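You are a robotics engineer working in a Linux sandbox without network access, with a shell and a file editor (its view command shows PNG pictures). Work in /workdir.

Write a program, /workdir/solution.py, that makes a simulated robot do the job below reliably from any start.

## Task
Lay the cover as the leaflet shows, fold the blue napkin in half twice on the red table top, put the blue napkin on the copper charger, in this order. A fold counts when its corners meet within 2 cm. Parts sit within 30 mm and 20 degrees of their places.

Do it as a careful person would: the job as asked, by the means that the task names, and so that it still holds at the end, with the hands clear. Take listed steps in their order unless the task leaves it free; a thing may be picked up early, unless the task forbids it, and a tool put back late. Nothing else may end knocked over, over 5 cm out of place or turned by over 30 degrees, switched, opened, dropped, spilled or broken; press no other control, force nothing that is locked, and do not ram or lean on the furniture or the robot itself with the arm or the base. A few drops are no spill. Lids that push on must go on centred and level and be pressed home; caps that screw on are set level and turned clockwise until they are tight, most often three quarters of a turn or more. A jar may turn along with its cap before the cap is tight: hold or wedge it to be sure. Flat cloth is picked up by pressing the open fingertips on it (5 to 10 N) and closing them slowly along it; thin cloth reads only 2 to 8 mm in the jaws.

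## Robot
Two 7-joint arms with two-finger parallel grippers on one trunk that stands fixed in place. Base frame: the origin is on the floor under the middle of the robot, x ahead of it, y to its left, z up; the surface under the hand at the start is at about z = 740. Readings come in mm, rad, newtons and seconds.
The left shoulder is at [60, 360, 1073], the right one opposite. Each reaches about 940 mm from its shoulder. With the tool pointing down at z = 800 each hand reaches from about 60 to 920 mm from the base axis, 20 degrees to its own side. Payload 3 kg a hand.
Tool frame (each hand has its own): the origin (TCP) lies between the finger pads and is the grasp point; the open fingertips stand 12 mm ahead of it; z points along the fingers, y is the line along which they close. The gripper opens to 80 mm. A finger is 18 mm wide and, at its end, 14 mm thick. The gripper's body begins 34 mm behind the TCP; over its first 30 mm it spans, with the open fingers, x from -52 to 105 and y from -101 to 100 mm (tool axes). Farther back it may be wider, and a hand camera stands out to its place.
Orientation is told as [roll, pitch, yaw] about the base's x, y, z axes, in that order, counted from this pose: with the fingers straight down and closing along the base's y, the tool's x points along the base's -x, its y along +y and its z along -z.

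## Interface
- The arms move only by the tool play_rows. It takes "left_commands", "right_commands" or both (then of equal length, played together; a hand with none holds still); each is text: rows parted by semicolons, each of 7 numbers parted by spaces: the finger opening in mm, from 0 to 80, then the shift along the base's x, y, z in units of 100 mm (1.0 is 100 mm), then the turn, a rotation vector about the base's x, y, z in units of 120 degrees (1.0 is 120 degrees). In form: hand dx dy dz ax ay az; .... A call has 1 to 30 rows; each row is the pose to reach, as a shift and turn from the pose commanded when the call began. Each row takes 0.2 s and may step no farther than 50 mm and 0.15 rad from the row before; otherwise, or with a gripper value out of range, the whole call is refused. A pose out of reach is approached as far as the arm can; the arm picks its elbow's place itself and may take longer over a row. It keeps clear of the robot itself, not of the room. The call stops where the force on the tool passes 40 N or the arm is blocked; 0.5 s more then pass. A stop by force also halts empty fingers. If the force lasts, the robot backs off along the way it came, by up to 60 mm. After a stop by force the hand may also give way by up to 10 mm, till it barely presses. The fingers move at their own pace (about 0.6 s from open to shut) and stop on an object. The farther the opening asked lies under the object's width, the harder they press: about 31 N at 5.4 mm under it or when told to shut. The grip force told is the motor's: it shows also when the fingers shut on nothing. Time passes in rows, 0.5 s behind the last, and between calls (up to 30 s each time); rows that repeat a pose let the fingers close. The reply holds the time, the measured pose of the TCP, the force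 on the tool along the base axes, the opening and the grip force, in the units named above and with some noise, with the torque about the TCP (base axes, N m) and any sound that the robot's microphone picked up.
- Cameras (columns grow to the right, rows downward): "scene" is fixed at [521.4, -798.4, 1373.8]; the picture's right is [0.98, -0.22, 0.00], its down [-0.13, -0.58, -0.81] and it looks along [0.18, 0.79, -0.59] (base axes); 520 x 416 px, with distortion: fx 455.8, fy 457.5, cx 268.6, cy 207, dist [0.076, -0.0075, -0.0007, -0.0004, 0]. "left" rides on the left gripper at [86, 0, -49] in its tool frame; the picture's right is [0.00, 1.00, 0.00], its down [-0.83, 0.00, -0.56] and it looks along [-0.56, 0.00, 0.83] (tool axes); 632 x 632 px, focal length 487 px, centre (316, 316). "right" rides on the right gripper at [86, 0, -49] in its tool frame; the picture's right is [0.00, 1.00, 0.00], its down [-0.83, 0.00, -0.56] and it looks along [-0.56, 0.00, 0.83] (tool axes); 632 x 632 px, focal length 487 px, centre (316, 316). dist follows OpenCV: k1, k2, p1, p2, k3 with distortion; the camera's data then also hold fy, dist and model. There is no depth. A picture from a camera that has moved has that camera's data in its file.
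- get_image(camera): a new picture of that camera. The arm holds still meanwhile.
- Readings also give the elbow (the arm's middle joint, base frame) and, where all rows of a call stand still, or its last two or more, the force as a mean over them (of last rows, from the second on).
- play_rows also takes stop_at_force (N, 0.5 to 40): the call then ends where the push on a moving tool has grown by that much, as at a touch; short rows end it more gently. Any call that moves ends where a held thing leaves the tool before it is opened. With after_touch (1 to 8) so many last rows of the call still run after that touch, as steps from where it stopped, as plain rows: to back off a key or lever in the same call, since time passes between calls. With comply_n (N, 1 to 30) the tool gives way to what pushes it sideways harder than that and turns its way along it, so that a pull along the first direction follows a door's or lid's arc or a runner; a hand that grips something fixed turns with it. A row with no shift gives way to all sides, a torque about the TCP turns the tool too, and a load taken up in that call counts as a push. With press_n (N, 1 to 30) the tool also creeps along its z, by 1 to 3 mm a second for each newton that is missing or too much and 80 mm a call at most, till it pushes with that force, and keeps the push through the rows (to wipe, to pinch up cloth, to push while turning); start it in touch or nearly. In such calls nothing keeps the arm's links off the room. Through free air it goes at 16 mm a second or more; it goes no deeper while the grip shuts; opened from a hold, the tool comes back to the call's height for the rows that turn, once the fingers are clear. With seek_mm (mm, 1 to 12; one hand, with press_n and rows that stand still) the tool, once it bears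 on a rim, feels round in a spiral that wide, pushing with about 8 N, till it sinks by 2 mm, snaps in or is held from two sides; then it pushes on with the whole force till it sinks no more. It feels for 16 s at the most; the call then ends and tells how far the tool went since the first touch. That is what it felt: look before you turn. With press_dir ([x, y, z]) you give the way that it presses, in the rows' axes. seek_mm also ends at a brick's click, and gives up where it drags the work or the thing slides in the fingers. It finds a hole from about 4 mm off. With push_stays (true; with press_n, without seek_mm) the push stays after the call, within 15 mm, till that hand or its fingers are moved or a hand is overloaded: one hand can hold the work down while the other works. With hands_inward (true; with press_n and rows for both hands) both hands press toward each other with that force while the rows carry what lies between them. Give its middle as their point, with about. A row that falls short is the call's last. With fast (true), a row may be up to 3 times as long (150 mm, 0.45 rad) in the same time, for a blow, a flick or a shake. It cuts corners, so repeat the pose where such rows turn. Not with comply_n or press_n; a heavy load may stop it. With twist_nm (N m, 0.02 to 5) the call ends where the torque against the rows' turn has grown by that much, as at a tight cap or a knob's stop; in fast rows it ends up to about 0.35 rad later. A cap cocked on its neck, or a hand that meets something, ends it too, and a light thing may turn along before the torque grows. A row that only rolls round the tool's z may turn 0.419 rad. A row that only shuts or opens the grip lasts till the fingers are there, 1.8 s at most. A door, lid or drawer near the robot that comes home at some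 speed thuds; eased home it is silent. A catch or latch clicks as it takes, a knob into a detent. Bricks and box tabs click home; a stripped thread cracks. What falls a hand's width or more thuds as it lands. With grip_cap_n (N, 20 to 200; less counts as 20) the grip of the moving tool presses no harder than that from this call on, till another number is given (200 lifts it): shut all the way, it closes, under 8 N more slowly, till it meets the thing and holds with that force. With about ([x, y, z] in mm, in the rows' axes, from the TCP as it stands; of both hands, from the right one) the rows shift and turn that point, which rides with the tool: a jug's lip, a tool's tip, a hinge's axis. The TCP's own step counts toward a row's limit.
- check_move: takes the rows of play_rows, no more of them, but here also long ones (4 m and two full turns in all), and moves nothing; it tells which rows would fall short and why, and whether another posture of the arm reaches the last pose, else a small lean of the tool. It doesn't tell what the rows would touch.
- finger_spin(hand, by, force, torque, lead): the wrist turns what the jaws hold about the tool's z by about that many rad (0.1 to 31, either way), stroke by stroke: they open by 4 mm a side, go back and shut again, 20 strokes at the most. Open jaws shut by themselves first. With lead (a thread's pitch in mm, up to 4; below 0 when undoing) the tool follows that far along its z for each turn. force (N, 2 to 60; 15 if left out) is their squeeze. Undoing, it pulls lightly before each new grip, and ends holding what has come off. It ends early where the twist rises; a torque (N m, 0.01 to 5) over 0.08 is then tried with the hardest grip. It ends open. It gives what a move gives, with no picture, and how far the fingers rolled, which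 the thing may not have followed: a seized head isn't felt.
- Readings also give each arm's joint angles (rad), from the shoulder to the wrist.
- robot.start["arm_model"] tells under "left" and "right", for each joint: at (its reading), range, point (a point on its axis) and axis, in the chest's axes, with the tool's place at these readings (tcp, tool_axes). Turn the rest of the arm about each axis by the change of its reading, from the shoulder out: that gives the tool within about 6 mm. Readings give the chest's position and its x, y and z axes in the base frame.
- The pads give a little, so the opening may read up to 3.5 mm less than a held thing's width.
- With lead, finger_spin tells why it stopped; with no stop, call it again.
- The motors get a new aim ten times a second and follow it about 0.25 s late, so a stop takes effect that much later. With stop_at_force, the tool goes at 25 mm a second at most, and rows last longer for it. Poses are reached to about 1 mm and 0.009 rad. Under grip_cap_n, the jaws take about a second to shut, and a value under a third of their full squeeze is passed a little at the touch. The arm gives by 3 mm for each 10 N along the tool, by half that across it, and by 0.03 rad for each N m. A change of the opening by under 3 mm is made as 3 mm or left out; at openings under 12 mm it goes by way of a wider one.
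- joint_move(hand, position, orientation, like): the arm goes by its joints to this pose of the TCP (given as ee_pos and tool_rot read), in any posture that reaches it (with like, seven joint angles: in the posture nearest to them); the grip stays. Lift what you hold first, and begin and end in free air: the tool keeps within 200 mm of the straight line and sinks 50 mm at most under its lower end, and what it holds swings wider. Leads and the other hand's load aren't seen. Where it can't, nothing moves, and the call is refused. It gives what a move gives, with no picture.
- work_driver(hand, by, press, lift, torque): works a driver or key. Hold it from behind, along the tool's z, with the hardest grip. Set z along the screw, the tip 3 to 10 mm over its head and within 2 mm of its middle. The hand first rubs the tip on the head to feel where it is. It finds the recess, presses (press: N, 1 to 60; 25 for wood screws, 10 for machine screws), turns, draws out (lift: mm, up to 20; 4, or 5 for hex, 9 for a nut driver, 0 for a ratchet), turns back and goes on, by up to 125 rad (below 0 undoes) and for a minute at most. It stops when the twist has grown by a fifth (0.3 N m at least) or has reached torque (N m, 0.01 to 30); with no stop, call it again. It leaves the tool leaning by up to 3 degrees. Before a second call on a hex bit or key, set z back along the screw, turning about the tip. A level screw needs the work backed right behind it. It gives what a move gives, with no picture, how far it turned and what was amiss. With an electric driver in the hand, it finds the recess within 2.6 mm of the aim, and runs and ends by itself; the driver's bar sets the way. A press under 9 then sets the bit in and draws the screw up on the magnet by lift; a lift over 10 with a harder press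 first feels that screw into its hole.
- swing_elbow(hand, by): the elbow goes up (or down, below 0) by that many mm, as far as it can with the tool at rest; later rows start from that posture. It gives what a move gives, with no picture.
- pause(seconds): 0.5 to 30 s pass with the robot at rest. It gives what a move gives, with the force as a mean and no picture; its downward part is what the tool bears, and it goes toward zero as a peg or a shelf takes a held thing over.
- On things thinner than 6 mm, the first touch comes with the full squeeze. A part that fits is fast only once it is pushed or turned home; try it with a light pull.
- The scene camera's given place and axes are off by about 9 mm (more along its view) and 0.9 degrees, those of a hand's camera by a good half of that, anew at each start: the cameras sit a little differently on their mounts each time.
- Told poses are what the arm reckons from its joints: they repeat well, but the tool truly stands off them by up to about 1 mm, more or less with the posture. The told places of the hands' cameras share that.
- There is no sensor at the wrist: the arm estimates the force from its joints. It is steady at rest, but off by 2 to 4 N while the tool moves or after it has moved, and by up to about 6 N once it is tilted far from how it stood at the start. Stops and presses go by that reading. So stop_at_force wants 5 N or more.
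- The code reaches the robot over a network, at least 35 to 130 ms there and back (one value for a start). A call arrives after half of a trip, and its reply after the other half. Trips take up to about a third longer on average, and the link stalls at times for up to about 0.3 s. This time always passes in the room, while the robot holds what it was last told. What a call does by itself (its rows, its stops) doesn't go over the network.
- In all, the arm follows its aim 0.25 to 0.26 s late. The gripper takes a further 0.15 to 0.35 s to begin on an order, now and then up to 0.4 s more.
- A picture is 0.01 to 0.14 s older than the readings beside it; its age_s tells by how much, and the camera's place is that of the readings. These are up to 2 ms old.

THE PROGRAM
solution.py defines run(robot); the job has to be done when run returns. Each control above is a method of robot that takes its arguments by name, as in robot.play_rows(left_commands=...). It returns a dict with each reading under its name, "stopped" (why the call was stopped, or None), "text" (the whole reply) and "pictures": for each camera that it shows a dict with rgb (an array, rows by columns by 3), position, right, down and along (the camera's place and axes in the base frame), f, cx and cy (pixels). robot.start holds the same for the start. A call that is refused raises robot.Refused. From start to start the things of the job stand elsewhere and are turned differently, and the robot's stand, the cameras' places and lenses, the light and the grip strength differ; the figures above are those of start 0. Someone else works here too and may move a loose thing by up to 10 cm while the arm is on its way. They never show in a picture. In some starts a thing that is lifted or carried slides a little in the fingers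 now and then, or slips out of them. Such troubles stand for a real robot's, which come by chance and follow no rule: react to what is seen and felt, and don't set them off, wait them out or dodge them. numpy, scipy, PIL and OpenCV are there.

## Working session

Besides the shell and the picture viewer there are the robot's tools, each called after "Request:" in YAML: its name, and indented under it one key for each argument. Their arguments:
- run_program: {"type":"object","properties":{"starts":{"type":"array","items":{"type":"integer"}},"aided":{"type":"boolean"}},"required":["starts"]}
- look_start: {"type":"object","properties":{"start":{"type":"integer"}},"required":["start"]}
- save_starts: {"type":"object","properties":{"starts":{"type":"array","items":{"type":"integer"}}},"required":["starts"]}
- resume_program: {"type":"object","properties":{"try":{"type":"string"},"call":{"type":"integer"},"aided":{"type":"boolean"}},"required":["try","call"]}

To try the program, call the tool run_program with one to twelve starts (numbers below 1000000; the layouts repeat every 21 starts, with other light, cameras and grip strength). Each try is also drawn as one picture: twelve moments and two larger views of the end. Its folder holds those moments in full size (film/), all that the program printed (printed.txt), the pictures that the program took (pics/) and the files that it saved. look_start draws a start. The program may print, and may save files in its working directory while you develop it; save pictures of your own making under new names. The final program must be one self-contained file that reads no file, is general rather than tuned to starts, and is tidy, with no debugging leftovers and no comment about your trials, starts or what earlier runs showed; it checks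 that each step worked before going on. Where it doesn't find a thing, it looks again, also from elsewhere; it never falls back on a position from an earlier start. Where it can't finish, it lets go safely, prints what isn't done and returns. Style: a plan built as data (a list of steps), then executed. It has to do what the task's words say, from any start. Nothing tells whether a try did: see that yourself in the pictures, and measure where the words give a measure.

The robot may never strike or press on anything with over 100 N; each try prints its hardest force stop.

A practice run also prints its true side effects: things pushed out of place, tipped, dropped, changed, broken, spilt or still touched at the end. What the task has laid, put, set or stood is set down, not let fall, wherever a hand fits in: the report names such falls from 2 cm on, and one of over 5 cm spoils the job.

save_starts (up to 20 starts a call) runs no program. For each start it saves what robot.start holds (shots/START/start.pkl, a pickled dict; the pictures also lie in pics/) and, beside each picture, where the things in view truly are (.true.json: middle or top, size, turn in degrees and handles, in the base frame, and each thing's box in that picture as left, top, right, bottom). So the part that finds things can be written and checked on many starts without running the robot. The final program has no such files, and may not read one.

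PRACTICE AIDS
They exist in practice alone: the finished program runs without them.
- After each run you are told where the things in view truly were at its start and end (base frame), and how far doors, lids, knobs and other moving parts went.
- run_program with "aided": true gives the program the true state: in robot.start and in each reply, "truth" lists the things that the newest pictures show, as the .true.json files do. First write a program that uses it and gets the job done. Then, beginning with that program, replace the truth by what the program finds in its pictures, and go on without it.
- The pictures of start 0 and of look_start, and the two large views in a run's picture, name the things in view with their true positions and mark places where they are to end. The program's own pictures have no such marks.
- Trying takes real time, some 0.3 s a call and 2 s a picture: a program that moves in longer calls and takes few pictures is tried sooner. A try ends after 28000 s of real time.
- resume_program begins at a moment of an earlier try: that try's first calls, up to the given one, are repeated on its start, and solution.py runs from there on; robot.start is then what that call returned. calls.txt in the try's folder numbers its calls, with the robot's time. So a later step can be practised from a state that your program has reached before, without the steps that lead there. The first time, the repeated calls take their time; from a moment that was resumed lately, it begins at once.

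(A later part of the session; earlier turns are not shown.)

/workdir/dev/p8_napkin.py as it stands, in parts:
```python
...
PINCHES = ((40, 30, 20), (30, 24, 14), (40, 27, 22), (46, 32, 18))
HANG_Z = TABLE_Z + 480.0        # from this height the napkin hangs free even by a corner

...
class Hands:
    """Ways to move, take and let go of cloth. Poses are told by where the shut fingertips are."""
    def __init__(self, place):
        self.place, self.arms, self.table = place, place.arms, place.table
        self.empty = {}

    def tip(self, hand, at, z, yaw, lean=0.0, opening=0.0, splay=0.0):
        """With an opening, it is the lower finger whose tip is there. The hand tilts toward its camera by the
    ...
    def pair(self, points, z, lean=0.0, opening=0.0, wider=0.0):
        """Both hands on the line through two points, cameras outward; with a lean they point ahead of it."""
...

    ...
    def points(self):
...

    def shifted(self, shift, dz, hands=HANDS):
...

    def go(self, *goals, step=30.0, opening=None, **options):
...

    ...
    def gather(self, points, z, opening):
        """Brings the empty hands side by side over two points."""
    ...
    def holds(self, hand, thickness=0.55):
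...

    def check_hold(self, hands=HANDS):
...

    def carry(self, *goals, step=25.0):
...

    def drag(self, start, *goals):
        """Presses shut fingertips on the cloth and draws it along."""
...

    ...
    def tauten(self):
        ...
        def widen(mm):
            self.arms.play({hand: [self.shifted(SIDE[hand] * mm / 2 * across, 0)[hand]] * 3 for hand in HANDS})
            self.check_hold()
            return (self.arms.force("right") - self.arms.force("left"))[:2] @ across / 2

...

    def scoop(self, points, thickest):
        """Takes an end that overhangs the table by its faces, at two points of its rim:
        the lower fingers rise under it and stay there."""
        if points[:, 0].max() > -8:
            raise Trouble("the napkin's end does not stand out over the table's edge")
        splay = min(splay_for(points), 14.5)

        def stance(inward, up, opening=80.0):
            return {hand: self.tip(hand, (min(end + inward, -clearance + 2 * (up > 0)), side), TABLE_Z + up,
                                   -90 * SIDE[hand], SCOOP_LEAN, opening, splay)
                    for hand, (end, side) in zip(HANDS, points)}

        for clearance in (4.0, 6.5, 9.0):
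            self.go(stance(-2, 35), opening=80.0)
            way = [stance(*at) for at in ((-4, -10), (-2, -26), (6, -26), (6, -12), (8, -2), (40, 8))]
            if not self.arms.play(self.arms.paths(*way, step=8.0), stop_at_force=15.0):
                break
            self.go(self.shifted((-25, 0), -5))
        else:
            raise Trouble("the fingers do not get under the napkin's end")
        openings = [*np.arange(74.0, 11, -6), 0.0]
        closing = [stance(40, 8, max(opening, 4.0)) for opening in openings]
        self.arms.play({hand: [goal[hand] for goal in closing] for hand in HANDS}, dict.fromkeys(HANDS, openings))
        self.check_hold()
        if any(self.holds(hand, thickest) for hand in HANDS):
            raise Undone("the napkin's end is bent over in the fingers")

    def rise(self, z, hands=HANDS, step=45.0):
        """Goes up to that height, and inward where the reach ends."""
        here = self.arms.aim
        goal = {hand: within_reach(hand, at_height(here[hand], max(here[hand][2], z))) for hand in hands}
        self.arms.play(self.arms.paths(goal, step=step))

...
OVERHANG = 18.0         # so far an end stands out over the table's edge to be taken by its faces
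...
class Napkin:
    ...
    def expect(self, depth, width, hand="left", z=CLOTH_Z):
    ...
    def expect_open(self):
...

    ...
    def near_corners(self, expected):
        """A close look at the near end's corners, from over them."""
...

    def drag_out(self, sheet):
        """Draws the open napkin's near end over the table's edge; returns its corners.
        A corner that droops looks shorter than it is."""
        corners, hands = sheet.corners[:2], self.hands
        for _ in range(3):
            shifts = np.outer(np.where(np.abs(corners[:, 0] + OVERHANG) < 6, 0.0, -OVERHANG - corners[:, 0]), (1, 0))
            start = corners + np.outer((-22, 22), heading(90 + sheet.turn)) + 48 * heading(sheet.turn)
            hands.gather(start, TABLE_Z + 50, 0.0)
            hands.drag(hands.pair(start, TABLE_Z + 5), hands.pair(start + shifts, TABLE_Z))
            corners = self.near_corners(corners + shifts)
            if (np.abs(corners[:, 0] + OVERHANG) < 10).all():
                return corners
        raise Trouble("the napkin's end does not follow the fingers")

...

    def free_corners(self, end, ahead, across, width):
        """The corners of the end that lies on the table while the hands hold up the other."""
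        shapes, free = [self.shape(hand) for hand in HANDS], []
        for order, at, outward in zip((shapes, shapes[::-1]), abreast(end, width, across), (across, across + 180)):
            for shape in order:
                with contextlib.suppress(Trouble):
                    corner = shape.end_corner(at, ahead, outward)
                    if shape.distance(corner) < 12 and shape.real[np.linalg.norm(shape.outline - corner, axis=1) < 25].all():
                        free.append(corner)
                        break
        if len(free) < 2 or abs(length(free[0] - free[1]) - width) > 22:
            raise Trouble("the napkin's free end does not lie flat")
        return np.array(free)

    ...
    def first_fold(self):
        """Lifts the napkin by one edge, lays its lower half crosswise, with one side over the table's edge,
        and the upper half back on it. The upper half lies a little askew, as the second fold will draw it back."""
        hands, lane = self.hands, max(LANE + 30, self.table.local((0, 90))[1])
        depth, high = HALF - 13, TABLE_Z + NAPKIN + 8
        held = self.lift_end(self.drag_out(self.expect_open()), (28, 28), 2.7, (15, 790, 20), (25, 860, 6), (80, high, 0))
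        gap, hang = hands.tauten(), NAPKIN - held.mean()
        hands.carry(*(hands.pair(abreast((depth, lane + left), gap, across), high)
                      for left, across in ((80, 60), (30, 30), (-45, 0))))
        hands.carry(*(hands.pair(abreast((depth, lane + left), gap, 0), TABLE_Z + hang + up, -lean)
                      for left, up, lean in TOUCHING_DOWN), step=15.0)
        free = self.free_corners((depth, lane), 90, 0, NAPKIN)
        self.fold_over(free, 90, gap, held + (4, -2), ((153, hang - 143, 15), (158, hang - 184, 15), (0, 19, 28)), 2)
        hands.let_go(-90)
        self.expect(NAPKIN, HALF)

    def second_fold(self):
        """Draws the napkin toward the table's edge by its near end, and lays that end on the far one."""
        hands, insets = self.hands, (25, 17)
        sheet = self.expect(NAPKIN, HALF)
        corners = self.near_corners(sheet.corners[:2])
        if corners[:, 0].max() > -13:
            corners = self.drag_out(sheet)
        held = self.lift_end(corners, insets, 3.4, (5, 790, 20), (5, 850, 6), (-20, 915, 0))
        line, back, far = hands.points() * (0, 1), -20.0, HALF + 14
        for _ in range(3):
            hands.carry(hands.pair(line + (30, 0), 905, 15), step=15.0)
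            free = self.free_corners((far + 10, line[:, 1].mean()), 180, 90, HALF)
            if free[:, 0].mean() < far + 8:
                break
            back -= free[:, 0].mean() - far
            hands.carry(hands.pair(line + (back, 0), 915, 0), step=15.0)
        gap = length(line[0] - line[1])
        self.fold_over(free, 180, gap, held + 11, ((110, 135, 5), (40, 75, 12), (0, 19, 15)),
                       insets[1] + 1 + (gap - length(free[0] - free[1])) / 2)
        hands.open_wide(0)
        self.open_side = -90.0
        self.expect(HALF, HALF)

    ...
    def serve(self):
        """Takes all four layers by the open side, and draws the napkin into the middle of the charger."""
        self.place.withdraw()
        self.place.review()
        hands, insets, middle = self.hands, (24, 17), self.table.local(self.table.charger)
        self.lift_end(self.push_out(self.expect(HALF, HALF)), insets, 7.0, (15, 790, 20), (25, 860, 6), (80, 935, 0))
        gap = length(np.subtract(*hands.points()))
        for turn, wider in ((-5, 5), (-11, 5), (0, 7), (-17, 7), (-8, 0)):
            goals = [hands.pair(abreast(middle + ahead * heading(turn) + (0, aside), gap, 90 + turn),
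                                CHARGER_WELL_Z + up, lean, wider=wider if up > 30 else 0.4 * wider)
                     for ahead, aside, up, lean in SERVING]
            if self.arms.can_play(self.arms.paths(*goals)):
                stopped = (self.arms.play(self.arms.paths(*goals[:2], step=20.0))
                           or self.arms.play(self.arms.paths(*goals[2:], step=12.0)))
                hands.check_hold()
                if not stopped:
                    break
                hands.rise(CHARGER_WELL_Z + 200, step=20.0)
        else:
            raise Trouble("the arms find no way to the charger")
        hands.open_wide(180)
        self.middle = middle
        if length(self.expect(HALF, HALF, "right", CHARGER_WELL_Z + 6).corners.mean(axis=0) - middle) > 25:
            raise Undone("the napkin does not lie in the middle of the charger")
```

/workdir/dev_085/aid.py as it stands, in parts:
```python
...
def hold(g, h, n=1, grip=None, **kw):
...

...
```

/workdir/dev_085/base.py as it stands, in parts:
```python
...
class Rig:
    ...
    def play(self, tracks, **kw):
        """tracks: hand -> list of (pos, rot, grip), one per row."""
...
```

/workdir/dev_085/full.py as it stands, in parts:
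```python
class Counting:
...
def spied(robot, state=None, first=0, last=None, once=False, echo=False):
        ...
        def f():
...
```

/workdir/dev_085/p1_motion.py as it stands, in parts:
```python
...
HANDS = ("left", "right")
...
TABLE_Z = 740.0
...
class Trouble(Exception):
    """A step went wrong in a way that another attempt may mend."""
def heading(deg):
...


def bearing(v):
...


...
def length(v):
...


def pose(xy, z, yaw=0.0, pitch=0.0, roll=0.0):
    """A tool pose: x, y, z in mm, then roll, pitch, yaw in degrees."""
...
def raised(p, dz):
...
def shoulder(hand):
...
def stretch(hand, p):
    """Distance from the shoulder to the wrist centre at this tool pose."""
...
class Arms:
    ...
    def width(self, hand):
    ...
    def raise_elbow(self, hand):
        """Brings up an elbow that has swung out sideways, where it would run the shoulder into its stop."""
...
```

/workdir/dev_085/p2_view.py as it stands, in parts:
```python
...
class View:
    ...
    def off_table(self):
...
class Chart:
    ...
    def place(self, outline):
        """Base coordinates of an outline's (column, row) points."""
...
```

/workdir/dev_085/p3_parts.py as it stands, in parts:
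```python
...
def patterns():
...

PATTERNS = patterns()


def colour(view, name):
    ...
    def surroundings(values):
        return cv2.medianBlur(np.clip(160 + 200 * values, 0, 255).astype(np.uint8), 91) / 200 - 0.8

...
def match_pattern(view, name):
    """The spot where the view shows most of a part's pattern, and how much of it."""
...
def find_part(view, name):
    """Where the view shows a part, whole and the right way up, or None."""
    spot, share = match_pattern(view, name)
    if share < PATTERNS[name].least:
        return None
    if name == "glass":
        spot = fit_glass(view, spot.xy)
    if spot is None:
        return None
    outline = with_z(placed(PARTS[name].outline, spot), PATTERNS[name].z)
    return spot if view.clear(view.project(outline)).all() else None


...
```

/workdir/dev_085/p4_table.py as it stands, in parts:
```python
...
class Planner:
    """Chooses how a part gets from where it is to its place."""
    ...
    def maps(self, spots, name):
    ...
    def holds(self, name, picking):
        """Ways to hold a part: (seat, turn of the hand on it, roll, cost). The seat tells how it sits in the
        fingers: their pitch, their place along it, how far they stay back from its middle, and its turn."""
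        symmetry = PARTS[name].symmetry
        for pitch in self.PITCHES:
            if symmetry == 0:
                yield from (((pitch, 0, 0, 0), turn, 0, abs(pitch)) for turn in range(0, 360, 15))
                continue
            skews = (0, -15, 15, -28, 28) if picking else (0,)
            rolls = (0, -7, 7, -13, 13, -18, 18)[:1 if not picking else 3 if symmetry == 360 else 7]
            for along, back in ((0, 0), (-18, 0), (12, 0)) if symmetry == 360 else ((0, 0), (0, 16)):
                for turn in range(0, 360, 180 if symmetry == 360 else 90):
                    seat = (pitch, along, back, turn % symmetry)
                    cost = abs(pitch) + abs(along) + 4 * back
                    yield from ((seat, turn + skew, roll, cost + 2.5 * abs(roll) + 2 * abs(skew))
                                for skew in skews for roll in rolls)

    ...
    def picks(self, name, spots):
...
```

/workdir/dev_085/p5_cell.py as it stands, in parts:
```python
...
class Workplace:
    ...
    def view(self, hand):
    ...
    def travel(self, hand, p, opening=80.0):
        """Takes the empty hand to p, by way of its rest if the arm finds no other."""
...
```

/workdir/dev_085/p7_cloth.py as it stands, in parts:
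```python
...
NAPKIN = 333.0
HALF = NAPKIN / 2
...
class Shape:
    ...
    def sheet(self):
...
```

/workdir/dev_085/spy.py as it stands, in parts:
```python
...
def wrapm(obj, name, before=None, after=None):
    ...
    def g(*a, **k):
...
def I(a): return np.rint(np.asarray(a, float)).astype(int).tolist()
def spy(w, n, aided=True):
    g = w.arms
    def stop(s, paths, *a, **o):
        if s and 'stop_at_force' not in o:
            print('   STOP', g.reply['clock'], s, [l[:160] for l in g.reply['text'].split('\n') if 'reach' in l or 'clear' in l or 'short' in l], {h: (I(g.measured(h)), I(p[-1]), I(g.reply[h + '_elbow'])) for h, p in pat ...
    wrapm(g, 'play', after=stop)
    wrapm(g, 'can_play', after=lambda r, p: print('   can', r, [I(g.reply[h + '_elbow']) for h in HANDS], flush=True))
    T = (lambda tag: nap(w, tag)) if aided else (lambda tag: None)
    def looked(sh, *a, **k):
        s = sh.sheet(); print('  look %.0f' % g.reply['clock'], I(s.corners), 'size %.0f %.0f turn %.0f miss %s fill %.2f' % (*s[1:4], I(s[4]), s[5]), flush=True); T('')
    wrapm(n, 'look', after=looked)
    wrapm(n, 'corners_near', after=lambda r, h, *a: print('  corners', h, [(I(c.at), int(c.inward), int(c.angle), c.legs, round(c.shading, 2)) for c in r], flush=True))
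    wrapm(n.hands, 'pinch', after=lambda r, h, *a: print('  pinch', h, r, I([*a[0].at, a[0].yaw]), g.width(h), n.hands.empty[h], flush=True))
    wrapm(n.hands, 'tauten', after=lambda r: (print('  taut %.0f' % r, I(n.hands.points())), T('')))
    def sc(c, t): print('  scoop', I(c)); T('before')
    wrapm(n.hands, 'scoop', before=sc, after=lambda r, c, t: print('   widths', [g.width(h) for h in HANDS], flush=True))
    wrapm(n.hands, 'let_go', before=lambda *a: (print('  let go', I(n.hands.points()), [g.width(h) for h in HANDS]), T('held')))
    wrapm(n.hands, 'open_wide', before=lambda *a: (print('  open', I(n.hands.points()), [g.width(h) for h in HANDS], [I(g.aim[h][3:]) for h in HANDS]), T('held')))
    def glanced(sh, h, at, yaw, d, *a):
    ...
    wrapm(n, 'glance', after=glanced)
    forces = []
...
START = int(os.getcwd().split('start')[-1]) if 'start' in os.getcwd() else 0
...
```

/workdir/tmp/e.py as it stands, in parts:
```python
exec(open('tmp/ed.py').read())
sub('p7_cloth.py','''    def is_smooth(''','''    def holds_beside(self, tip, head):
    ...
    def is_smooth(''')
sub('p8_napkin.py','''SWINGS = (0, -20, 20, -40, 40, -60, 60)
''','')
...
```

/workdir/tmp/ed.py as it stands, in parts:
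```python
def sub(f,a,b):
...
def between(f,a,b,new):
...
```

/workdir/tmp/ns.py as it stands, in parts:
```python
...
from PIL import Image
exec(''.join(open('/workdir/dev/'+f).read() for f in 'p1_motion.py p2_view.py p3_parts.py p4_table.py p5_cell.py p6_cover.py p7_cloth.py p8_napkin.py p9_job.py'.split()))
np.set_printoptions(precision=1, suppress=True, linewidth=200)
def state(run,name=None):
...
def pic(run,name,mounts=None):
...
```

```bash
cd /workdir && for f in runs/08[0-6]*/log.txt; do echo "${f:5:13} $(grep -h 'pinch.*True' $f | head -1 | awk '{print $NF}') $(grep -h widths $f | awk '{printf "%s%s ", $2,$3}')"; done | awk 'NF>2'; cat dev/p1_motion.py
```

```text
080_start3001 0.0 [1.7,1.7] [2.2,2.2] 
080_start3006 0.0 [1.5,1.5] [1.9,2.3] 
080_start3010 0.0 [1.6,1.6] [2.3,1.6] 
080_start3017 0.0 [1.8,1.8] [2.1,4.5] [3.5,5.2] 
080_start3020 0.0 [1.7,1.7] [2.0,2.3] 
083_start3001 0.0 [1.7,1.7] [2.2,2.2] [5.0,3.1] 
083_start3003 0.0 [1.9,1.9] [2.4,2.2] [3.5,3.2] 
083_start3010 0.0 [1.6,1.6] [2.3,2.1] 
083_start3017 0.0 [1.8,1.8] [2.1,2.1] [2.4,5.2] 
083_start3020 0.0 [1.7,1.7] [2.3,2.3] [4.0,3.6] 
084_start3010 0.0 [1.6,1.6] [2.1,2.3] [3.2,3.0] 
084_start4001 0.0 [1.6,1.6] [2.2,2.2] [3.3,3.1] 
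084_start4002 0.0 [1.8,1.8] [2.2,2.2] [6.6,2.6] 
084_start4003 0.0 [1.7,1.7] [2.2,2.2] [4.5,3.4] 
084_start4004 0.0 [1.5,1.5] [1.8,2.0] 
084_start4005 0.0 [1.6,1.6] [2.2,2.2] [3.6,3.4] 
084_start4008 0.0 [1.8,1.8] [2.2,2.2] [3.7,3.1] 
085_start5006 0.0 [1.7,1.7] 
085_start5007 0.0 [1.6,1.6] [2.2,2.2] 
085_start5008 0.0 [1.7,1.7] [2.6,2.3] [3.5,3.5] 
085_start5012 0.0 [1.7,1.7] 
085_start5014 0.0 [1.6,1.8] [2.5,2.3] [2.5,3.2] 
086_start6001 0.0 [1.8,1.8] [2.1,1.8] 
086_start6003 0.0 [1.9,1.9] [2.2,2.2] [4.0,3.4] 
086_start6004 0.0 [1.6,1.6] [2.2,2.2] [3.8,3.0] 
086_start6005 0.0 [1.6,1.6] [2.2,2.2] [3.6,3.1] 
086_start6006 0.0 [1.8,1.8] [2.2,2.1] [5.2,5.3] 
086_start6008 0.0 [1.8,1.8] [2.2,2.2] [3.2,4.0] 
086_start6105 0.0 [1.8,1.8] [2.2,2.2] 
import contextlib
import functools
import itertools
import math
from collections import Counter, namedtuple

import cv2
import numpy as np
from scipy import ndimage, optimize
from scipy.spatial.transform import Rotation

# ---------------------------------------------------------------- the robot

HANDS = ("left", "right")
OTHER = {"left": "right", "right": "left"}
SIDE = {"left": 1.0, "right": -1.0}
TABLE_Z = 740.0
TIP = 12.0                      # the fingertips stand this far ahead of the TCP
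TOUCH_Z = TABLE_Z + TIP         # TCP height at which they meet the table
ARM_REACH = 712.0               # shoulder to wrist centre, a little short of stretched
WRIST_BACK, WRIST_SIDE = 207.0, 88.0
FINGERS_DOWN = np.diag([-1.0, 1.0, -1.0])
CAMERA_AT = np.array([86.0, 0.0, -49.0])
CAMERA_LEAN = 34.2
PLAIN_POSTURE = [0.0, -0.4, 0.0, 2.6, 0.0, 0.9, 0.0]


class Trouble(Exception):
    """A step went wrong in a way that another attempt may mend."""


def heading(deg):
    return np.array([math.cos(math.radians(deg)), math.sin(math.radians(deg))])


def bearing(v):
    return math.degrees(math.atan2(v[1], v[0]))


def wrap(deg, period=360.0):
    return (deg + period / 2) % period - period / 2


def length(v):
    return float(np.linalg.norm(v))


def pose(xy, z, yaw=0.0, pitch=0.0, roll=0.0):
    """A tool pose: x, y, z in mm, then roll, pitch, yaw in degrees."""
    return np.array([xy[0], xy[1], z, roll, pitch, yaw], float)


def raised(p, dz):
    return p + [0, 0, dz, 0, 0, 0]


def at_height(p, z):
    return raised(p, z - p[2])


def turn_of(p):
    return Rotation.from_euler("xyz", p[3:], degrees=True)


def tool_axes(p):
    (sr, sp, sy), (cr, cp, cy) = np.sin(np.radians(p[3:])), np.cos(np.radians(p[3:]))
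    turn = np.array([[cy * cp, cy * sp * sr - sy * cr, cy * sp * cr + sy * sr],
                     [sy * cp, sy * sp * sr + cy * cr, sy * sp * cr - cy * sr],
                     [-sp, cp * sr, cp * cr]])
    return turn @ FINGERS_DOWN


def shoulder(hand):
    return np.array([60.0, 360.0 * SIDE[hand], 1073.0])


def wrist_twist(hand, p):
    """The tool's yaw against the arm's own direction, counted the way the wrist turns farther."""
    twist = -SIDE[hand] * (p[5] - bearing(p[:2] - shoulder(hand)[:2]))
    return 45.0 + wrap(twist - 45.0)


def unwound(hand, p):
    """The same pose, its yaw written so that blends stay inside the wrist's range."""
    q = p.copy()
    q[5] = bearing(p[:2] - shoulder(hand)[:2]) - SIDE[hand] * wrist_twist(hand, p)
    return q


def stretch(hand, p):
    """Distance from the shoulder to the wrist centre at this tool pose."""
    along = tool_axes(p)[:, 2]
    v = p[:3] - WRIST_BACK * along - shoulder(hand)
    axial = v @ along
    return math.hypot(axial, length(v - axial * along) - WRIST_SIDE)


def reachable(hand, p):
    return stretch(hand, p) <= ARM_REACH and -105.0 <= wrist_twist(hand, p) <= 198.0


def within_reach(hand, p):
    """The pose, moved toward the shoulder if it lies too far out."""
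    p = p.copy()
    while stretch(hand, p) > ARM_REACH + 1.0:
        p[:2] += 2.0 * heading(bearing(shoulder(hand)[:2] - p[:2]))
    return p


def drawn_in(hand, poses, leg=40.0):
    """The path through these poses in short legs, bent toward the shoulder where it would leave the reach."""
    path = [poses[0]]
    for a, b in zip(poses, poses[1:]):
        legs = math.ceil(max(length((b - a)[:3]) / leg, np.abs(b - a)[3:].sum() / 7.5))
        path += [within_reach(hand, p) for p in np.linspace(a, b, legs + 1)[1:]]
    return path


def viewpoint(target, distance, yaw, pitch):
    """The tool pose from which its camera looks at a point from that far."""
    p = pose((0, 0), 0, yaw, pitch)
    axes = tool_axes(p)
    lean = math.radians(CAMERA_LEAN)
    sight = axes @ [-math.sin(lean), 0.0, math.cos(lean)]
    p[:3] = np.asarray(target, float) - distance * sight - axes @ CAMERA_AT
    return p


class Arms:
    """Absolute tool paths on top of the robot's relative rows."""

    def __init__(self, robot):
        self.robot = robot
        self.reply = robot.start
        self.aim = {h: self.measured(h) for h in HANDS}
        self.opening = {h: min(80.0, self.width(h)) for h in HANDS}
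        self.pressed = set()        # hands whose aim a press has shifted

    def measured(self, hand):
        angles = np.degrees(self.reply[hand + "_tool_rot"])
        return unwound(hand, np.concatenate([self.reply[hand + "_ee_pos"], angles]))

    def width(self, hand):
        return self.reply[hand + "_width"]

    def force(self, hand):
        return np.array(self.reply[hand + "_wrist_force"])

    def arrived(self, hand, p, within=2.0):
        here = self.measured(hand)
        turn = math.degrees((turn_of(here) * turn_of(p).inv()).magnitude())
        return length(here[:3] - p[:3]) <= within and turn <= within / 2

    def play(self, paths, openings=None, **options):
        """Plays one pose a row for each hand, with one opening or one a row; returns why it stopped, if it did."""
        rows = max(len(path) for path in paths.values())
        openings = {hand: np.broadcast_to((openings or {}).get(hand, self.opening[hand]), rows) for hand in paths}
        for first in range(0, rows, 30):
            commands = {}
            for hand, path in paths.items():
                part = list(zip(openings[hand], list(path) + [path[-1]] * rows))[first:first + 30]
                commands[hand + "_commands"] = "; ".join(self.row(hand, *row) for row in part)
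                self.opening[hand], self.aim[hand] = part[-1][0], part[-1][1].copy()
            self.reply = self.robot.play_rows(**commands, **options)
            stopped = self.reply["stopped"]
            if "out of reach" in self.reply["text"] or not ("press_n" in options or all(
                    self.arrived(hand, self.aim[hand], 9.0) for hand in paths)):
                stopped = stopped or "fell short"
            for hand in paths:
                if stopped or "press_n" in options or hand in self.pressed:
                    self.aim[hand] = self.measured(hand)
            self.pressed = self.pressed | set(paths) if "press_n" in options else self.pressed - set(paths)
            if stopped:
                return stopped
        return None

    def can_play(self, paths):
        """Whether the arms, from their present postures, can follow these rows."""
        commands = {hand + "_commands": "; ".join(self.row(hand, self.opening[hand], p) for p in path[:30])
                    for hand, path in paths.items()}
        return "fall short" not in self.robot.check_move(**commands)["text"]

    def row(self, hand, opening, p):
        shift = (p[:3] - self.aim[hand][:3]) / 100.0
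        turn = (turn_of(p) * turn_of(self.aim[hand]).inv()).as_rotvec() / math.radians(120.0)
        return " ".join("%.5f" % v for v in (opening, *shift, *turn))

    def paths(self, *goals, step=45.0):
        """Rows through a series of {hand: pose}, the hands keeping pace with each other."""
        here = {hand: self.aim[hand] for goal in goals for hand in goal}
        paths = {hand: [] for hand in here}
        for goal in goals:
            there = {h: unwound(h, goal[h]) if h in goal else here[h] for h in here}
            rows = max(math.ceil(max(length((there[h] - here[h])[:3]) / step,
                                     np.abs(there[h] - here[h])[3:].sum() / 8.0, 1.0)) for h in here)
            for hand in here:
                paths[hand] += list(np.linspace(here[hand], there[hand], rows + 1)[1:])
            here = there
        return paths

    def move(self, hand, *poses, opening=None, step=45.0, **options):
        openings = None if opening is None else {hand: opening}
        return self.play(self.paths(*({hand: p} for p in poses), step=step), openings, **options)

    def grip(self, hand, opening, rows=1, **options):
        return self.play({hand: [self.aim[hand]] * rows}, {hand: opening}, **options)

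    def wound_up(self, hand):
        return np.abs(self.reply[hand + "_joint angles"][:5:2]).max() > 0.6

    def swing_to(self, hand, p):
        """Goes to a pose by the joints, into a plain posture."""
        with contextlib.suppress(self.robot.Refused):
            self.reply = self.robot.joint_move(hand=hand, position=p[:3].tolist(), like=PLAIN_POSTURE,
                                               orientation=np.radians(wrap(p[3:])).tolist())
            self.aim[hand] = self.measured(hand)

    def raise_elbow(self, hand):
        """Brings up an elbow that has swung out sideways, where it would run the shoulder into its stop."""
        if abs(self.reply[hand + "_joint angles"][2]) > 0.6:
            with contextlib.suppress(self.robot.Refused):
                self.reply = self.robot.swing_elbow(hand=hand, by=200)

    def picture(self, camera):
        return self.robot.get_image(camera=camera)["pictures"][camera]
```

```bash
cd /workdir && grep -v '^   can' runs/084_start4004/log.txt | sed -n '/== 8/,$p' | cut -c1-220; cat > tmp/t2.py <<'E'
exec(open('/workdir/tmp/ns.py').read())
t,m=state('086_start6002')
print(t.spots, t.charger)
P=Planner(t)
print({h:len(g) for h,g in P.picks('tea light',t.spots).items()})
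xy=t.spots['tea light'].xy
for h in HANDS:
    print(h,length(xy-shoulder(h)[:2]))
    for pitch in (20,30,38,45):
        best=min((stretch(h,pose(xy,758,y,pitch)),y) for y in range(0,360,15)); print(pitch,best)
import cv2
H=P.maps(t.spots,'tea light')[2]
cv2.imwrite('/workdir/tmp/h.png',np.clip(H*3,0,255).astype(np.uint8)[::-1,::-1])
E
python3 tmp/t2.py; ls runs/086_start6002/pics | grep png | tail -12 | tr '\n' ' '
```

```text
== 8 fold the napkin in half  call 206 T 383
  look 390 [[23, 575], [17, 246], [320, 233], [348, 559]] size 314 328 turn -3 miss [1, 6, 2, 7] fill 0.96
    T 390  [[22, 576, 4], [349, 555, 9], [322, 238, 1], [23, 248, 5]] open 0.89 top 27 sides [328, 327, 318, 299] max 452
    end [-21, 568] expected [-18, 575]
    end [-11, 248] expected [-18, 246]
  scoop [[-21, 540], [-11, 276]]
    T 403 before [[-18, 575, -1], [313, 572, 6], [318, 242, 1], [-12, 250, -1]] open 0.97 top 8 sides [325, 331, 330, 330] max 473
   widths [1.5, 1.5]
  taut 275 [[80, 546], [80, 270]]
    T 432  [[84, 580, 351], [91, 568, 18], [79, 241, 20], [78, 244, 350]] open 0.06 top 352 sides [336, 333, 327, 330] max 473
    end [307, 366] expected [320, 364]
    end [-11, 370] expected [-13, 364]
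    T 443 free [[324, 468, 251], [312, 362, 6], [-13, 367, -1], [-10, 470, 251]] open 0.33 top 254 sides [334, 267, 325, 272] max 432
  let go [[288, 391], [13, 384]] [1.5, 1.5]
    T 451 held [[322, 387, 27], [313, 367, 6], [-15, 364, -1], [-13, 376, 25]] open 0.5 top 29 sides [335, 30, 328, 28] max 339
  look 472 [[-24, 524], [-17, 361], [315, 366], [318, 527]] size 337 162 turn 1 miss [5, 4, 8, 3] fill 0.98
    T 472  [[319, 377, 1], [313, 367, 1], [-15, 361, -3], [-12, 372, 0]] open 0.5 top 15 sides [331, 11, 328, 11] max 334
== 9 fold it in half again  call 252 T 472
  look 473 [[-24, 524], [-17, 361], [315, 366], [318, 527]] size 337 162 turn 1 miss [5, 3, 9, 4] fill 0.98
    T 473  [[319, 377, 1], [313, 367, 1], [-15, 361, -3], [-12, 372, 0]] open 0.5 top 15 sides [331, 11, 328, 11] max 334
    end [-27, 518] expected [-24, 524]
    end [-16, 366] expected [-17, 361]
  scoop [[-27, 493], [-16, 383]]
    T 479 before [[319, 377, 1], [313, 367, 1], [-15, 361, -3], [-12, 372, 0]] open 0.5 top 15 sides [331, 11, 328, 11] max 334
   widths [1.8, 2.0]
    end [204, 508] expected [190, 522]
    end [189, 351] expected [190, 355]
    T 498 free [[192, 355, 1], [192, 351, 1], [25, 362, 176], [25, 378, 181]] open 0.27 top 182 sides [246, 4, 242, 16] max 246
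    end [183, 507] expected [190, 522]
    end [169, 350] expected [190, 355]
    T 502 free [[173, 354, 1], [172, 350, 1], [25, 362, 176], [25, 378, 181]] open 0.26 top 182 sides [234, 4, 228, 16] max 234
  open [[145, 479], [143, 368]] [1.8, 2.0] [[-15, -18, -91], [15, -18, 89]]
    T 506 held [[175, 355, 1], [174, 350, 1], [146, 347, 30], [146, 363, 34]] open 0.25 top 37 sides [44, 5, 40, 16] max 45
  look 521 [[23, 531], [47, 350], [172, 350], [162, 573]] size 132 202 turn 1 miss [14, 7, 3, 31] fill 0.96
    T 521  [[175, 355, 1], [174, 350, 1], [62, 462, 6], [117, 494, 2]] open 0.25 top 33 sides [150, 5, 158, 63] max 158
fold it in half again: the napkin measures 132 by 202 mm, not 166 by 166
{'fork': Spot(xy=array([622. , -86.5]), yaw=np.float64(0.3562629203547658)), 'spoon': Spot(xy=array([ 629.8, -463.8]), yaw=np.float64(-0.7205748222936279)), 'glass': Spot(xy=array([ 799.3, -409.8]), yaw=0.0), 'tea light': Spot(xy=array([868.,  -3.]), yaw=0.0), 'favour box': Spot(xy=array([ 813., -140.]), yaw=np.float64(0.007458090710876775))} [ 650.4 -269.8]
{'left': 0, 'right': 0}
left 885.7951230391823
20 (747.9050516696205, 150)
30 (728.9258675737913, 150)
38 (719.4310798886754, 150)
45 (715.5727365745698, 150)
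right 883.3532702152634
20 (745.5484639732351, 210)
30 (726.6002916801044, 210)
38 (717.1253448119543, 210)
45 (713.2745195092733, 210)
144_right.png 146_right.png 149_right.png 161_right.png 163_right.png 165_right.png 167_right.png 174_right.png 176_right.png 179_right.png 181_right.png 183_right.png 
```

```bash
cd /workdir && python3 - <<'E'
exec(open('tmp/ed.py').read())
sub('p3_parts.py','''        return cv2.medianBlur(np.clip(160 + 200 * values, 0, 255).astype(np.uint8), 91) / 200 - 0.8''',
'''        reach = min(round(45 * view.f / (view.at[2] - TABLE_Z)), 100)
        return cv2.medianBlur(np.clip(160 + 200 * values, 0, 255).astype(np.uint8), 2 * reach + 1) / 200 - 0.8''')
sub('p4_table.py','''                yield from (((pitch, 0, 0, 0), turn, 0, abs(pitch)) for turn in range(0, 360, 15))''',
'''                yield from (((pitch, 0, back, 0), turn, 0, abs(pitch) + 4 * back)
                            for turn in range(0, 360, 15) for back in ((0, 10) if pitch > 30 else (0,)))''')
E
cat > tmp/t1.py <<'E'
exec(open('/workdir/tmp/ns.py').read())
import os,sys
def old_colour(view,name,new=colour):
    if name!='gold': return new(view,name)
    above=lambda v,l,s=0.04: np.clip(0.5+(v-l)/(2*s),0,1)
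    bright = above(view.light, 1.15 * np.median(view.light[~view.off_table()]), 8.0)
    return np.maximum(above(view.green, -0.24) * above(-view.blue, 0.0, 0.02) * bright, above(-view.blue, 0.21))
new_colour=colour
for run in sys.argv[1:]:
    t,m=state(run)
    names=sorted(f[:-4] for f in os.listdir('/workdir/runs/%s/pics'%run) if f.endswith('png') and 'scene' not in f)
    print(run)
    for n in names[12:40]:
        v=pic(run,n,m); R=[]
        for colour in (old_colour,new_colour):
            R.append([match_pattern(v,k) for k in ('fork','spoon')])
        sh=np.array([[r[1] for r in q] for q in R])
        same=length(R[1][0][0].xy-R[1][1][0].xy)<25
        if ((sh[0]>.76)!=(sh[1]>.76)).any() or same and sh[1].min()>0.68 or ((sh[0]>.76)&(sh[1]<sh[0]-.05)).any():
            print(n,[np.rint([*r[0].xy,r[0].yaw]).astype(int).tolist() for r in R[1]],np.round(sh,2).tolist(),'same' if same else '',flush=True)
E
(timeout 500 python3 tmp/t1.py 086_start6007 086_start6103 085_start5009 086_start6002 > tmp/o1.txt &  timeout 500 python3 tmp/t1.py 086_start6008 086_start6004 086_start6001 086_start6105 > tmp/o2.txt; wait); cat tmp/o1.txt tmp/o2.txt; python3 tmp/t2.py | sed -n 2p
```

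```text
086_start6007
076_right [[632, 10, -2], [631, 12, 1]] [[0.9700000286102295, 0.6899999976158142], [0.9700000286102295, 0.6899999976158142]] same
100_left [[626, 19, -170], [629, 19, 2]] [[0.5699999928474426, 0.7099999785423279], [0.550000011920929, 0.7699999809265137]] same
086_start6103
125_left [[593, 15, -180], [635, 16, 2]] [[0.6200000047683716, 0.9399999976158142], [0.6100000143051147, 0.8799999952316284]] 
085_start5009
103_right [[633, 16, 0], [631, 18, 3]] [[0.9800000190734863, 0.6899999976158142], [0.9800000190734863, 0.6899999976158142]] same
150_right [[450, -214, -87], [620, -196, -3]] [[0.0, 0.0], [0.0, 0.9800000190734863]] 
152_right [[583, -191, 178], [618, -193, -3]] [[0.0, 0.0], [0.5699999928474426, 0.9800000190734863]] 
154_right [[617, -204, -5], [618, -202, -2]] [[0.4000000059604645, 0.0], [0.6100000143051147, 0.9900000095367432]] same
086_start6002
084_right [[622, -87, 0], [621, -85, 3]] [[0.9900000095367432, 0.6899999976158142], [0.9900000095367432, 0.6800000071525574]] same
086_start6008
072_left [[632, 12, 0], [631, 10, -3]] [[0.9800000190734863, 0.6800000071525574], [0.9800000190734863, 0.6800000071525574]] same
076_right [[631, 11, 0], [628, 13, 3]] [[0.9599999785423279, 0.6899999976158142], [0.9599999785423279, 0.6899999976158142]] same
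086_start6004
074_right [[627, 14, 0], [624, 16, 3]] [[0.9200000166893005, 0.6800000071525574], [0.9200000166893005, 0.6800000071525574]] same
086_start6001
074_right [[629, 14, 0], [627, 16, 3]] [[0.9900000095367432, 0.6899999976158142], [0.9900000095367432, 0.6899999976158142]] same
086_start6105
122_right [[628, 113, -1], [629, -259, -1]] [[0.9399999976158142, 1.0], [0.9399999976158142, 0.9399999976158142]] 
140_right [[627, 112, -1], [628, -259, -1]] [[0.949999988079071, 0.9900000095367432], [0.949999988079071, 0.9399999976158142]] 
{'left': 2, 'right': 2}
```

```bash
cd /workdir && python3 - <<'E'
exec(open('tmp/ed.py').read())
sub('p3_parts.py','''    if share < PATTERNS[name].least:
        return None
    if name == "glass":''','''    if share < PATTERNS[name].least:
        return None
    if name in LOOKALIKES and share < 0.9:
        other, other_share = match_pattern(view, LOOKALIKES[name])
        if other_share > share and length(other.xy - spot.xy) < 12:
            return None
    if name == "glass":''')
sub('p3_parts.py','''PATTERNS = patterns()
''','''PATTERNS = patterns()
LOOKALIKES = {"fork": "spoon", "spoon": "fork"}
''')
sub('p8_napkin.py','''    def scoop(self, points, thickest):
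        """Takes an end that overhangs the table by its faces, at two points of its rim:
        the lower fingers rise under it and stay there."""''','''    def scoop(self, points, layers):
        """Takes an end that overhangs the table by its faces, at two points of its rim: the lower fingers rise
        under it and stay there. If they miss a layer or bend one over, they let go again; returns whether they hold."""''')
between('p8_napkin.py','''        self.check_hold()
        if any(self.holds(hand, thickest)''','''    def rise(''','''        widths = np.array([self.arms.width(hand) for hand in HANDS])
        if layers == 1:
            self.one_layer = np.minimum(widths, 1.9)
        least, most = np.array(LAYERS[layers]).T + self.one_layer
        if all(map(self.holds, HANDS)) and (least <= widths).all() and (widths <= most).all():
            return True
        self.arms.play({hand: [goal[hand] for goal in closing[::-1]] for hand in HANDS}, dict.fromkeys(HANDS, openings[::-1]))
        self.go(self.shifted((-45, 0), -8), self.shifted((-45, 0), 60), step=10.0)
        return False

''')
sub('p8_napkin.py','''        self.empty = {}
''','''        self.empty, self.one_layer = {}, None       # what the jaws read on nothing and on plain cloth
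''')
sub('p8_napkin.py','''HANG_Z = ''','''# How much more than on one layer the left and the right jaws read on so many, at least and at most.
LAYERS = {1: ((0.0, 0.8), (0.0, 0.8)), 2: ((0.15, 1.7), (0.15, 1.7)), 4: ((0.4, 5.0), (0.95, 3.0))}
HANG_Z = ''')
between('p8_napkin.py','    def drag_out(self, sheet):','    def free_corners(','''    def drag_end(self, corners, shifts):
        """Draws the napkin along by two fingertips on its near end, each by its own way inward."""
        hands, across = self.hands, bearing(corners[0] - corners[1])
        start = corners + np.outer((-22, 22), heading(across)) + 48 * heading(across - 90)
        hands.gather(start, TABLE_Z + 50, 0.0)
        hands.drag(hands.pair(start, TABLE_Z + 5), hands.pair(start + np.outer(shifts, (1, 0)), TABLE_Z))

    def drag_out(self, corners, within):
        """Draws the napkin's near end over the table's edge; returns its corners.
        A corner that droops looks shorter than it is."""
        for attempt in range(4):
            shifts = -OVERHANG - corners[:, 0]
            if np.abs(shifts).max() < within + attempt:
                return corners
            shifts[np.abs(shifts) < within / 2] = 0.0
            self.drag_end(corners, shifts)
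            corners = self.near_corners(corners + np.outer(shifts, (1, 0)))
        raise Trouble("the napkin's end does not follow the fingers")

    def push_out(self, sheet):
        """Pushes the twice folded napkin's near side over the table's edge; returns its corners.
        On a long way it may buckle and spring back, so a push is repeated before it goes farther."""
        hands, corners = self.hands, sheet.corners[:2]
        behind, side = sheet.corners[2:].mean(axis=0)
        for farther in (-1, -2, 2, 6):
            stop = sheet.depth - OVERHANG - farther
            p = hands.tip("left", (behind + 24, side), TABLE_Z + 1, 0)
            self.place.travel("left", raised(p, 50), 80.0)
            hands.go({"left": p}, step=15.0)
            hands.go({"left": hands.tip("left", (stop, side), TABLE_Z + 1, 0)}, step=5.0)
            hands.go(hands.shifted((12, 0), 0, ["left"]), hands.shifted((12, 0), 90, ["left"]))
            corners, behind = self.near_corners(corners * (0, 1) - (OVERHANG, 0)), stop + 10
            if corners[:, 0].max() < -14 or corners[:, 0].mean() < -OVERHANG - 2:
                break
        return corners

    def lift_end(self, corners, insets, layers, *rise):
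        """Takes an overhanging end near its corners and lifts it; returns how far it reaches into each hand."""
        hands = self.hands
        if not hands.scoop(corners - np.outer(np.multiply(insets, (1, -1)), (0, 1)), layers):
            self.drag_end(corners, 14 - corners[:, 0])
            raise Trouble("the layers of the napkin's end did not lie flat in the fingers")
        line = hands.points() * (0, 1)
        hands.carry(*(hands.pair(line + (depth, 0), height, lean) for depth, height, lean in rise), step=20.0)
        for hand in HANDS:
            self.arms.raise_elbow(hand)
        return np.maximum(-corners[:, 0], OVERHANG - 3)

''')
sub('p8_napkin.py','''        depth, high = HALF - 13, TABLE_Z + NAPKIN + 8
        held = self.lift_end(self.drag_out(self.expect_open()), (28, 28), 2.7, (15, 790, 20), (25, 860, 6), (80, high, 0))
''','''        depth, high = HALF - 10, TABLE_Z + NAPKIN + 8
        corners = self.drag_out(self.near_corners(self.expect_open().corners[:2]), 9.0)
        held = self.lift_end(corners, (28, 28), 1, (15, 790, 20), (25, 860, 6), (80, high, 0))
''')
sub('p8_napkin.py','''        sheet = self.expect(NAPKIN, HALF)
        corners = self.near_corners(sheet.corners[:2])
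        if corners[:, 0].max() > -13:
            corners = self.drag_out(sheet)
        held = self.lift_end(corners, insets, 3.4, ''','''        corners = self.drag_out(self.near_corners(self.expect(NAPKIN, HALF).corners[:2]), 5.5)
        held = self.lift_end(corners, insets, 2, ''')
sub('p8_napkin.py','insets, 7.0, (15','insets, 4, (15')
E
grep -n "def near_corners" -A6 dev/p8_napkin.py
```

```text
425:    def near_corners(self, expected):
426-        """A close look at the near end's corners, from over them."""
427-        self.hands.gather(abreast(expected.mean(axis=0) + (5, 0), length(expected[0] - expected[1]) - 30),
428-                          TABLE_Z + 130, 80.0)
429-        return np.array([self.shape(hand).end_corner(at, 0, 90 * SIDE[hand]) for hand, at in zip(HANDS, expected)])
430-
431-    def drag_end(self, corners, shifts):
```

```bash
cd /workdir && python3 - <<'E'
exec(open('tmp/ed.py').read())
sub('p8_napkin.py','''        corners = self.drag_out(self.near_corners(self.expect_open().corners[:2]), 9.0)
''','''        corners = self.drag_out(self.expect_open().corners[:2], 9.0)
''')
sub('p8_napkin.py','self.empty, self.one_layer = {}, None       #','self.empty, self.one_layer = {}, 1.7        #')
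sub('spy.py','''after=lambda r, c, t: print('   widths', [g.width(h) for h in HANDS], flush=True))''','''after=lambda r, c, t: print('   widths', n.hands.last, r, flush=True))
    wrapm(g, 'play', after=lambda *a, **k: g.opening['left'] == 0 and setattr(n.hands, 'last', [g.width(h) for h in HANDS]))
    wrapm(n, 'drag_end', before=lambda c, s: print('  drag', I(s)), after=lambda *a: T('dragged'))''')
E
cat > dev/e21.py <<'E'


def run(robot):
    kind = {0: 1, 1: 2, 2: 4, 3: 4}.get(START % 100)
    scoop, plan_of, state = Hands.scoop, make_plan, {'done': False}
    def failing(self, points, layers):
        if layers == kind and not state['done']:
            state['done'], keep = True, LAYERS[layers]
            print('INJECT')
            LAYERS[layers] = ((9, 9), (9, 9))
            try: return scoop(self, points, layers)
            finally: LAYERS[layers] = keep
        return scoop(self, points, layers)
    Hands.scoop = failing
    def planned(place):
        plan = plan_of(place)
        plan[6] = plan[6]._replace(attempts=1)
        plan[8:12] = [s._replace(attempts=3, redo=None) for s in plan[8:12]]
        return plan
    globals()['make_plan'] = planned
    spied(robot)
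E
./mk2.sh p9_job.py spy.py full.py e21.py && python3 -c "import ast;ast.parse(open('solution.py').read())"
```

```text
2225 ../solution.py
```

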